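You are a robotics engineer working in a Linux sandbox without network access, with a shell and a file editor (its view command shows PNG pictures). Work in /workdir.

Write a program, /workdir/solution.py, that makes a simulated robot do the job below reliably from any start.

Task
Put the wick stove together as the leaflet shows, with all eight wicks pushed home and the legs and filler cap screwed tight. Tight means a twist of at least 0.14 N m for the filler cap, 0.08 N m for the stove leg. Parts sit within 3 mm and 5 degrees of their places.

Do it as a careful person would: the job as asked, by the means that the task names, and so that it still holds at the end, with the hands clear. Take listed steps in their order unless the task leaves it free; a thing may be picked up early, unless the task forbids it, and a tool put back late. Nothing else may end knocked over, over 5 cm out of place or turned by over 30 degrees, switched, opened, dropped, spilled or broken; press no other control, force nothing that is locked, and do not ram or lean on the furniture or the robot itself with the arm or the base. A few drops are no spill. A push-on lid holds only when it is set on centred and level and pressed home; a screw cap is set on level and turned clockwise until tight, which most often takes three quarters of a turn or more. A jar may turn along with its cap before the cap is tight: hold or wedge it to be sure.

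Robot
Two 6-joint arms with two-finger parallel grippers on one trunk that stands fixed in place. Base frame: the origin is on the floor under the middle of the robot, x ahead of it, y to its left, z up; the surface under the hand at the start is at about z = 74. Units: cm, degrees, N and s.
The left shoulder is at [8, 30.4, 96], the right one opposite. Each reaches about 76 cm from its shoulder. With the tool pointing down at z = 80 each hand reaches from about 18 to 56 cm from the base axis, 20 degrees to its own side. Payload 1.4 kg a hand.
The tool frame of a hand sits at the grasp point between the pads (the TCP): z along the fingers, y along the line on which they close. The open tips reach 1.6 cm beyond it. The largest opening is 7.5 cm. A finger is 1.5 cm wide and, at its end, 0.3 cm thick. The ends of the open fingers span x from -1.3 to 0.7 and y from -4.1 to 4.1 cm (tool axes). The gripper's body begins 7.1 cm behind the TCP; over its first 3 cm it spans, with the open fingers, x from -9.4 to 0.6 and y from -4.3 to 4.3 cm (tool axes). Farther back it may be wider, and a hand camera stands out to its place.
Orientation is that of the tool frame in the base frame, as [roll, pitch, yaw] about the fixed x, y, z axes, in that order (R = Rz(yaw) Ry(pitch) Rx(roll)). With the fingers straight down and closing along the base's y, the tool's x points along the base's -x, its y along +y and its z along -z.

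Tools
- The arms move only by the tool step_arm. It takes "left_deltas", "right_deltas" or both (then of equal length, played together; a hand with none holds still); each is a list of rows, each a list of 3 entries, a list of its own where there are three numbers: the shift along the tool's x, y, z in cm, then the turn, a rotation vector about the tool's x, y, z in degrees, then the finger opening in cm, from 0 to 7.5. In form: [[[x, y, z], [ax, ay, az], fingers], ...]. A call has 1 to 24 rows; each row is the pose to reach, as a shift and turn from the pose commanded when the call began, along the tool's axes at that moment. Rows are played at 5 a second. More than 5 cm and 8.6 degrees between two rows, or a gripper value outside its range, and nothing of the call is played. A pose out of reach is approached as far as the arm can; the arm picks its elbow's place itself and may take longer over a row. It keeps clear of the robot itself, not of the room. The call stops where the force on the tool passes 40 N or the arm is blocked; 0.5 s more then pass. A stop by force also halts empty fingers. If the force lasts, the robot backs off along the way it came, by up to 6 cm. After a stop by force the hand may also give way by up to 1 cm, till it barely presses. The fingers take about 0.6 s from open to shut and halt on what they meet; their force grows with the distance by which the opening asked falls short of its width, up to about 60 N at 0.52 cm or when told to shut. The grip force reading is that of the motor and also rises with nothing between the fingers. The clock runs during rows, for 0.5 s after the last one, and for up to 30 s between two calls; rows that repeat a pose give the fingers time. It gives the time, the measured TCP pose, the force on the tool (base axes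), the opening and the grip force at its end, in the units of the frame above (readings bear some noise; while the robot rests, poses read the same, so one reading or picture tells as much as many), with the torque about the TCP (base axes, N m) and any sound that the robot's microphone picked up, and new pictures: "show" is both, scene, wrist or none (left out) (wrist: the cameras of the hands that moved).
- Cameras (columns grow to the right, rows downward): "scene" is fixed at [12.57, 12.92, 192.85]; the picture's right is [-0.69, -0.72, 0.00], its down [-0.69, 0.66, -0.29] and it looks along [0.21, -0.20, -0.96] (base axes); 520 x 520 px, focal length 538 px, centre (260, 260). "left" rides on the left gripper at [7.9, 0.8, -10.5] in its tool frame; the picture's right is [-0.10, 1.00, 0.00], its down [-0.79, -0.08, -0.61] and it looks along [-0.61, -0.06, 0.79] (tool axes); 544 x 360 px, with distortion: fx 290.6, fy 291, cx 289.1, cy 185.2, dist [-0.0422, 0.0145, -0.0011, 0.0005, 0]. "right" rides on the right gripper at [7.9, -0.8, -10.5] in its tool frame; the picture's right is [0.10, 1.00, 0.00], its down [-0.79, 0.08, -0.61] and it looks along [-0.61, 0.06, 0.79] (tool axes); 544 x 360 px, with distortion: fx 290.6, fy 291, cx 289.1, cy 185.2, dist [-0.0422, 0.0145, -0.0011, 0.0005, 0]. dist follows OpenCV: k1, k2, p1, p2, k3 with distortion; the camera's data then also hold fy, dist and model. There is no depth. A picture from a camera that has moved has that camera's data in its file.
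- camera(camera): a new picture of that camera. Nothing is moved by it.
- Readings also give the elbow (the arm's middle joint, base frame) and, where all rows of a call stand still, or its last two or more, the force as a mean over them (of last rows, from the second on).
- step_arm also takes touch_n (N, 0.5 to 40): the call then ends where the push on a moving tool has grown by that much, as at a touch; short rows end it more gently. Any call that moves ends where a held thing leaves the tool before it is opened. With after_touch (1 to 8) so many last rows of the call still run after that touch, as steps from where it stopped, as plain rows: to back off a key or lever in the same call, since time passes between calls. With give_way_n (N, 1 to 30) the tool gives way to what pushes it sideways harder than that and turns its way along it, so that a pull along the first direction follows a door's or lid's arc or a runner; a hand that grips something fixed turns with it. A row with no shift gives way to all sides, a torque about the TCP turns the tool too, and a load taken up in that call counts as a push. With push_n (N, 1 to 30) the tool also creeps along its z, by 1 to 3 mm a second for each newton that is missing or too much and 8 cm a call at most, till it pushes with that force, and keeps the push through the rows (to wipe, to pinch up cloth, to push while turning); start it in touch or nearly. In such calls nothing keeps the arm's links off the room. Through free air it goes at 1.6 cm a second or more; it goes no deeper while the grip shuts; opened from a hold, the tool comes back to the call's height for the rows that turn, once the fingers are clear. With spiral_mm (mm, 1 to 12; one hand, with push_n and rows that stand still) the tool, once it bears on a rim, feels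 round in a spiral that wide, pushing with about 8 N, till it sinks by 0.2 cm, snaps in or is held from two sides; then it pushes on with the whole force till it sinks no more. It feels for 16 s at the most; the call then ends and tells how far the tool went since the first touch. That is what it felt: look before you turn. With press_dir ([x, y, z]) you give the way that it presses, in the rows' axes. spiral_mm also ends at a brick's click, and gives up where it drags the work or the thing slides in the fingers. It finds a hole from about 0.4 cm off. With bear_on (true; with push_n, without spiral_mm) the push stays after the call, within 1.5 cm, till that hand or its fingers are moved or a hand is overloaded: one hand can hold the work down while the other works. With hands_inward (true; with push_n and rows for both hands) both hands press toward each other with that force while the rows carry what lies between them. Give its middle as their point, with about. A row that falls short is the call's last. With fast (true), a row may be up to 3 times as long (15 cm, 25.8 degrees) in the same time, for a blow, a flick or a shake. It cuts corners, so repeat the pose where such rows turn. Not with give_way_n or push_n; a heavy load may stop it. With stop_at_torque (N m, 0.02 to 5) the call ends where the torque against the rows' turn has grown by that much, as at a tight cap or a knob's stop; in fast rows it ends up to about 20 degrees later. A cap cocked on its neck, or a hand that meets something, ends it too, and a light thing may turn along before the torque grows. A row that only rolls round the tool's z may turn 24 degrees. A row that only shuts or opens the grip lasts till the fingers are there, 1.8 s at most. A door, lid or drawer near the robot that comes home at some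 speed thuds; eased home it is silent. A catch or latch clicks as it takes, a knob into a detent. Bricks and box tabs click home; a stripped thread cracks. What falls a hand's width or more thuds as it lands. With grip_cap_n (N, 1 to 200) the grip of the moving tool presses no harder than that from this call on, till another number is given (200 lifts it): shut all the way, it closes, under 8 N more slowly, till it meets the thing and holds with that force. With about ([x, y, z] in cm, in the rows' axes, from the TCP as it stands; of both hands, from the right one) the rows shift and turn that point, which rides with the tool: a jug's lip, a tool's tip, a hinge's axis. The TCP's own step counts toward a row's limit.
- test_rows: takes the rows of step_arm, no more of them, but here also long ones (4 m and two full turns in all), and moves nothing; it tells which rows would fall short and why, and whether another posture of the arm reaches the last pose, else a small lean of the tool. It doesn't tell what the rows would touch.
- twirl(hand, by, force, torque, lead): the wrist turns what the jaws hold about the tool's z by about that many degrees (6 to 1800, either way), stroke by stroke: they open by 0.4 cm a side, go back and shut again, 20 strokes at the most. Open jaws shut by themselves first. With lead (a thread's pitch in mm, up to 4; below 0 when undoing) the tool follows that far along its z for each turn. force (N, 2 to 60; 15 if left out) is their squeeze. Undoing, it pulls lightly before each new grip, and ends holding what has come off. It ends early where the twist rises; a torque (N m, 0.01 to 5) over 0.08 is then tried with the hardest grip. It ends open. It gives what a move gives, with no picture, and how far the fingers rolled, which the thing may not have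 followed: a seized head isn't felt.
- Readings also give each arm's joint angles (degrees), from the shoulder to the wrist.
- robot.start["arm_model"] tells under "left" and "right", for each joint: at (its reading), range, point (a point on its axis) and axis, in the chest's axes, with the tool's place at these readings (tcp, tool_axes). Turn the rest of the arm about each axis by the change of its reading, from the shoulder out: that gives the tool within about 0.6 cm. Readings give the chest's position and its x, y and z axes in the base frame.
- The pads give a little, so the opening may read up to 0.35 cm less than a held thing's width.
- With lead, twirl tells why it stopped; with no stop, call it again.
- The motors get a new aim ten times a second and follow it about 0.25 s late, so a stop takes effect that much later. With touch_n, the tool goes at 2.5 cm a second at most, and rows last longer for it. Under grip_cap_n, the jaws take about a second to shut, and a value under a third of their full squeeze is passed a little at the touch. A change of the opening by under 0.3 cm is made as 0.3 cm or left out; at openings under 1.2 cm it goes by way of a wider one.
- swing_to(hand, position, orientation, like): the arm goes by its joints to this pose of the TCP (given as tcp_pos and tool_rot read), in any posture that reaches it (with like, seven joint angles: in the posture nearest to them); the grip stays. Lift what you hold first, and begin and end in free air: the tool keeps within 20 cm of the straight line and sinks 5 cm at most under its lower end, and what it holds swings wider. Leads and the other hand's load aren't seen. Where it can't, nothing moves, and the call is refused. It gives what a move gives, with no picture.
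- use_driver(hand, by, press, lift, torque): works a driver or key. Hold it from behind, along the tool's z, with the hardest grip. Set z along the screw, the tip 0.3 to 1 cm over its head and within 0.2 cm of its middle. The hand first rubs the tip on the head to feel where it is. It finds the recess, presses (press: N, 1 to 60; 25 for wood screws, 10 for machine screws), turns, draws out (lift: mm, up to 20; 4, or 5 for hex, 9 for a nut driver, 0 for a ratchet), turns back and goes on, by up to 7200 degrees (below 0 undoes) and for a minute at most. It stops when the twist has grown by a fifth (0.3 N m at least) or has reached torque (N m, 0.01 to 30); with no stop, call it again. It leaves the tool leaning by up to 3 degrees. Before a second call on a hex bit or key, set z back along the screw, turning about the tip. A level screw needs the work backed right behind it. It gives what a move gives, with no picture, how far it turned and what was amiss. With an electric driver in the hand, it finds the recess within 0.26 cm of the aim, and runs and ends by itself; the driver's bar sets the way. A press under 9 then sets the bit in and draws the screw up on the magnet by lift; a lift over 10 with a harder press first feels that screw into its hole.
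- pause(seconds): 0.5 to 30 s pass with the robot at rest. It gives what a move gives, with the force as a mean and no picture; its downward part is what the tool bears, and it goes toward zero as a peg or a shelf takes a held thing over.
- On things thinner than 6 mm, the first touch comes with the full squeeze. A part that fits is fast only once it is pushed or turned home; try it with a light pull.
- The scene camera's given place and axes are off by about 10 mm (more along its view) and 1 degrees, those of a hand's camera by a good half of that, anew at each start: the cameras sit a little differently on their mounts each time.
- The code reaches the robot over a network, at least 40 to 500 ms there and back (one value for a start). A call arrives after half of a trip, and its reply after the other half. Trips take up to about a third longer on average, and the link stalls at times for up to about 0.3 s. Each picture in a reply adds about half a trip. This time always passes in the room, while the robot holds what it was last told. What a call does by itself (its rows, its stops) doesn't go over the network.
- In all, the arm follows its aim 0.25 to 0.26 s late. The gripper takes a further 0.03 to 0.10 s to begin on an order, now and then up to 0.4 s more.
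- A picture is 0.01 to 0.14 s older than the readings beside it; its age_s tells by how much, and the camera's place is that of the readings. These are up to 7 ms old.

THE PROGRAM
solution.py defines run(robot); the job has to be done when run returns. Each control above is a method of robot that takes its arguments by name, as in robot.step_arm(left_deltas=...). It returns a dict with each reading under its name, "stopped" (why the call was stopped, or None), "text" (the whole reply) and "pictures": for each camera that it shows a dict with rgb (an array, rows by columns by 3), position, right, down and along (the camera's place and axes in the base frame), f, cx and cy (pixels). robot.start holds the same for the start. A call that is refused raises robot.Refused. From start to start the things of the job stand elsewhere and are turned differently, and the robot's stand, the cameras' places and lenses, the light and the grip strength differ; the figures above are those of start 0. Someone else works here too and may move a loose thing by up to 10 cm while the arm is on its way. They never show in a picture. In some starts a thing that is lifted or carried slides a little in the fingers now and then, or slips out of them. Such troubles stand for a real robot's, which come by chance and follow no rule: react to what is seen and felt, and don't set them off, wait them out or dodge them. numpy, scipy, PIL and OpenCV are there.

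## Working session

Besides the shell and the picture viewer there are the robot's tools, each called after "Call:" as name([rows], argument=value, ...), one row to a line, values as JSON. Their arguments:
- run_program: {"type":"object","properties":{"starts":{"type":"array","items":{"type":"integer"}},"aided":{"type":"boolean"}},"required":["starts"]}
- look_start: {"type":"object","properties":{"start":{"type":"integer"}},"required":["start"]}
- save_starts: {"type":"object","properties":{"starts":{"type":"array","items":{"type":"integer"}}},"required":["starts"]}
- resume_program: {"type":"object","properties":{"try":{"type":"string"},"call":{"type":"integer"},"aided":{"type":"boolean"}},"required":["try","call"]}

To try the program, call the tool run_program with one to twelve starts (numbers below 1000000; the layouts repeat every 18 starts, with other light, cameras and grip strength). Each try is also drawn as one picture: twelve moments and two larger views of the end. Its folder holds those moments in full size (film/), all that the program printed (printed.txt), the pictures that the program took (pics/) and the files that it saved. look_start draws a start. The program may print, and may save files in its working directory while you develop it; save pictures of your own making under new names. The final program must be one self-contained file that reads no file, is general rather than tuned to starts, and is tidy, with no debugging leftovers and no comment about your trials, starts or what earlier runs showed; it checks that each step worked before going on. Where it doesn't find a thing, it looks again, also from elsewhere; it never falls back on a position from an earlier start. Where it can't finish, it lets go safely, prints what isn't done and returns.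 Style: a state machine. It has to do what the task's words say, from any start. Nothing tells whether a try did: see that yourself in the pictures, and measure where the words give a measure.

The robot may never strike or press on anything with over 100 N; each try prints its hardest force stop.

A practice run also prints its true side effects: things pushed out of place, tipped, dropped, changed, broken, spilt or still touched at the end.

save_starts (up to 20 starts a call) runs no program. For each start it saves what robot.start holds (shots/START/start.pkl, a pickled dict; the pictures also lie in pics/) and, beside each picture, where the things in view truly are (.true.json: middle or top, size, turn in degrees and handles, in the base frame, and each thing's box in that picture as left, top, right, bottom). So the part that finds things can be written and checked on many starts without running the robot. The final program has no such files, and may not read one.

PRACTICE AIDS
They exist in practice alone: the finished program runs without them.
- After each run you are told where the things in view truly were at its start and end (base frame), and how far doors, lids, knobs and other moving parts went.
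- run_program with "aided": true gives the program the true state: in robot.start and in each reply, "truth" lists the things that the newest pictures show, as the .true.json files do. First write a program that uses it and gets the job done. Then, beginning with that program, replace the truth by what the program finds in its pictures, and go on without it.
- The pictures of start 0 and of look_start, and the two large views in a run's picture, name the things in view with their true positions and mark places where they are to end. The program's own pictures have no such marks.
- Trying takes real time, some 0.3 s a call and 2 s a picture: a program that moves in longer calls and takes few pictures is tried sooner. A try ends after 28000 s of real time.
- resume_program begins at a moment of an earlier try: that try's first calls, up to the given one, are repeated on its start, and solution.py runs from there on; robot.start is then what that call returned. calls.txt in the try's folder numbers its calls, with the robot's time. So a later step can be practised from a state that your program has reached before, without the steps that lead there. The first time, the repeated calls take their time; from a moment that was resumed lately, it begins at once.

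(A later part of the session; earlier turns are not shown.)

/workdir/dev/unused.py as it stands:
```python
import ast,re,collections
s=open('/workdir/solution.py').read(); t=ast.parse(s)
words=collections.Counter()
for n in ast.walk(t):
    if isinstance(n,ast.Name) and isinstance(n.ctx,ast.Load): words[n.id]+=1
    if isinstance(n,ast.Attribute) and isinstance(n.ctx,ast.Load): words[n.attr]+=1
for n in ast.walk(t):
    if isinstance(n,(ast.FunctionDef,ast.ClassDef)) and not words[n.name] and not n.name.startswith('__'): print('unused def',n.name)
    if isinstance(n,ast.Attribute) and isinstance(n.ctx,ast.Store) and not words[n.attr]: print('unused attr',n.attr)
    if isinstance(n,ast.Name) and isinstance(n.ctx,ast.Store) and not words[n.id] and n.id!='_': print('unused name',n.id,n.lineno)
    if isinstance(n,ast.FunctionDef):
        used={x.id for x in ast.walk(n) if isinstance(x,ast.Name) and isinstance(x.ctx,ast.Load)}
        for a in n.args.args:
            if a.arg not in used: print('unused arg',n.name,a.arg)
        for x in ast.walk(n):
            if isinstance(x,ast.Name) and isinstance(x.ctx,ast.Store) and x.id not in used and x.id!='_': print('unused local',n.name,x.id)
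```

View /tmp/w.png

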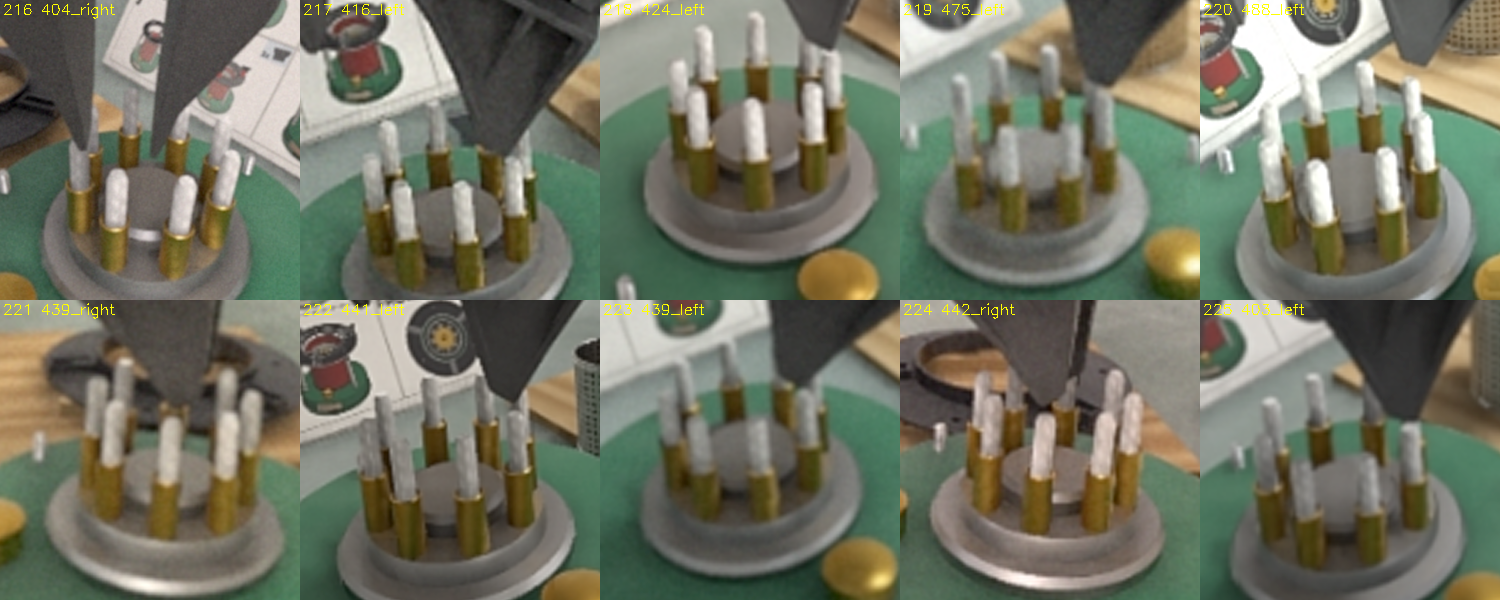

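View /tmp/e.png

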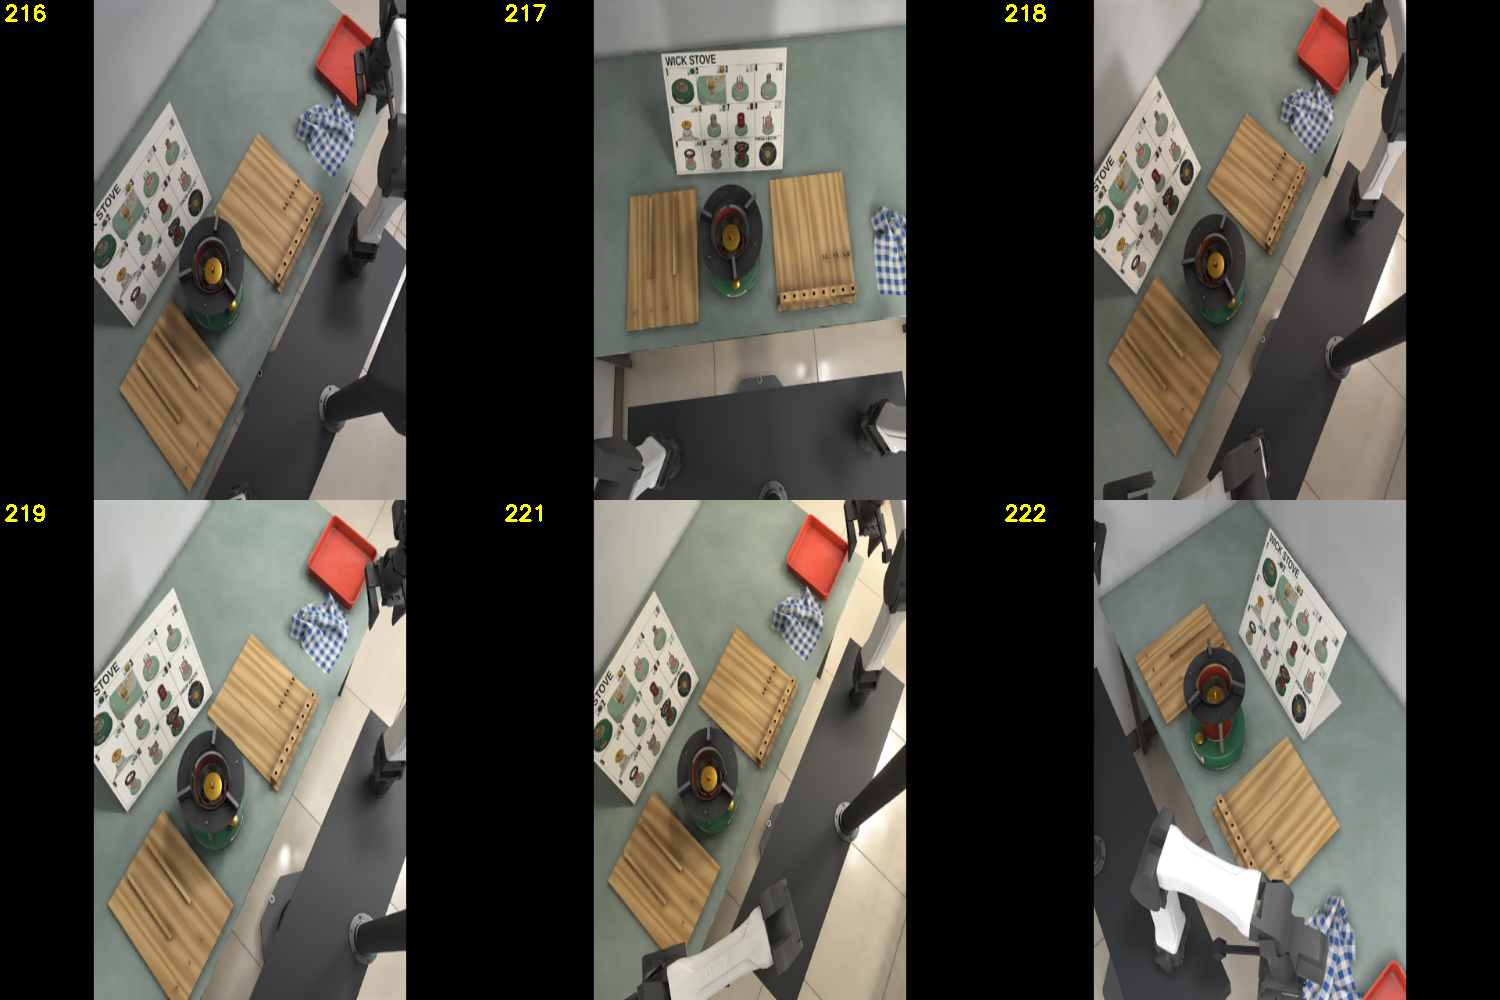

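```bash
cd /workdir && python3 - <<'E'
import glob,os,cv2,numpy as np
run='runs/043_start223'
pics=sorted((int(os.path.basename(f).split('_')[0]),f) for f in glob.glob(run+'/pics/*.png') if 'scene' not in f)
pairs=[(a,b) for a,b in zip(pics,pics[1:]) if b[0]==a[0]+1 and ('left' in a[1])!=('left' in b[1])]
trip=[q for p,q in zip(pairs,pairs[1:]) if q[0][0]==p[1][0]][-3:]
g=lambda f:cv2.resize((255*(cv2.imread(f)[::-1,::-1]/255.)**0.6).astype(np.uint8),(500,331))
print([t[0][0] for t in trip])
cv2.imwrite('/tmp/r.png',np.vstack([np.hstack([g(t[k][1]) for t in trip]) for k in (0,1)]))
E
cmp solution.py runs/044_start225/solution.py && cmp solution.py runs/043_start216/solution.py && echo "same file in all ten"; python3 dev/unused.py; grep -nE "open\(|pickle|imwrite|imread|np\.load|truth|TODO|debug|sleep\(" solution.py; grep -niE "#.*(trial|start [0-9]|run [0-9]|earlier)" solution.py; grep -n "print(" solution.py; head -30 solution.py
```

```text
[912, 956, 1025]
same file in all ten
2683:                print(f"{state.__name__}: {trouble}")
2687:        print("Not fitted: " + ", ".join(left) if left else "The stove is put together.")
"""Puts a wick stove together with two arms, guided by the cameras on their hands.

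Every part is a small 3D model whose edges are fitted to the pictures. The tank serves as the
target on which the arms are calibrated, and each part is steered onto its seat by eye.
Units: cm, degrees, N. Poses are 4 x 4 matrices in the robot's base frame.
"""
import contextlib
import copy
import heapq
import itertools
import re

import cv2
import numpy as np
from scipy.optimize import least_squares
from scipy.spatial.distance import cdist
from scipy.spatial.transform import Rotation

# ---------------------------------------------------------------------------------------------
# Poses
# ---------------------------------------------------------------------------------------------

UP = np.array([0.0, 0.0, 1.0])
TABLE = 74.0
BOARD = 75.0


def sind(a):
    return np.sin(np.radians(a))
```

View /tmp/r.png

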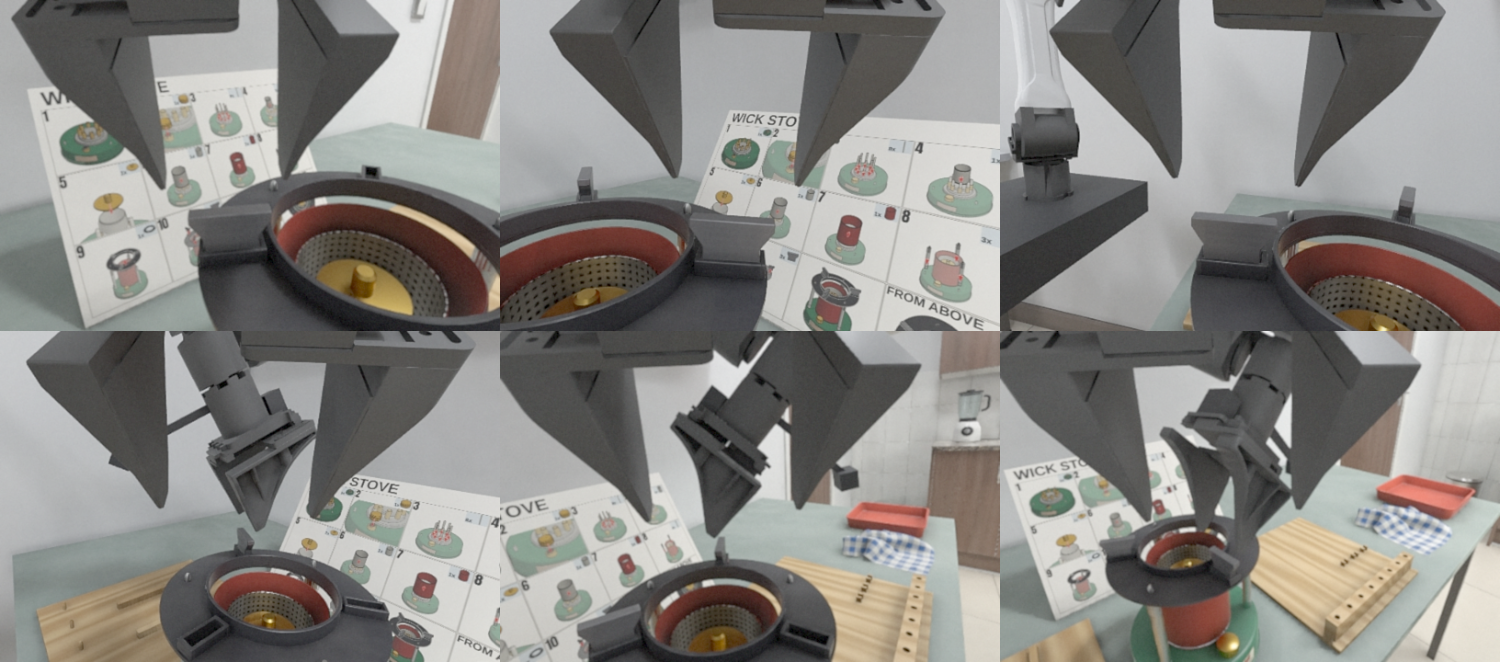

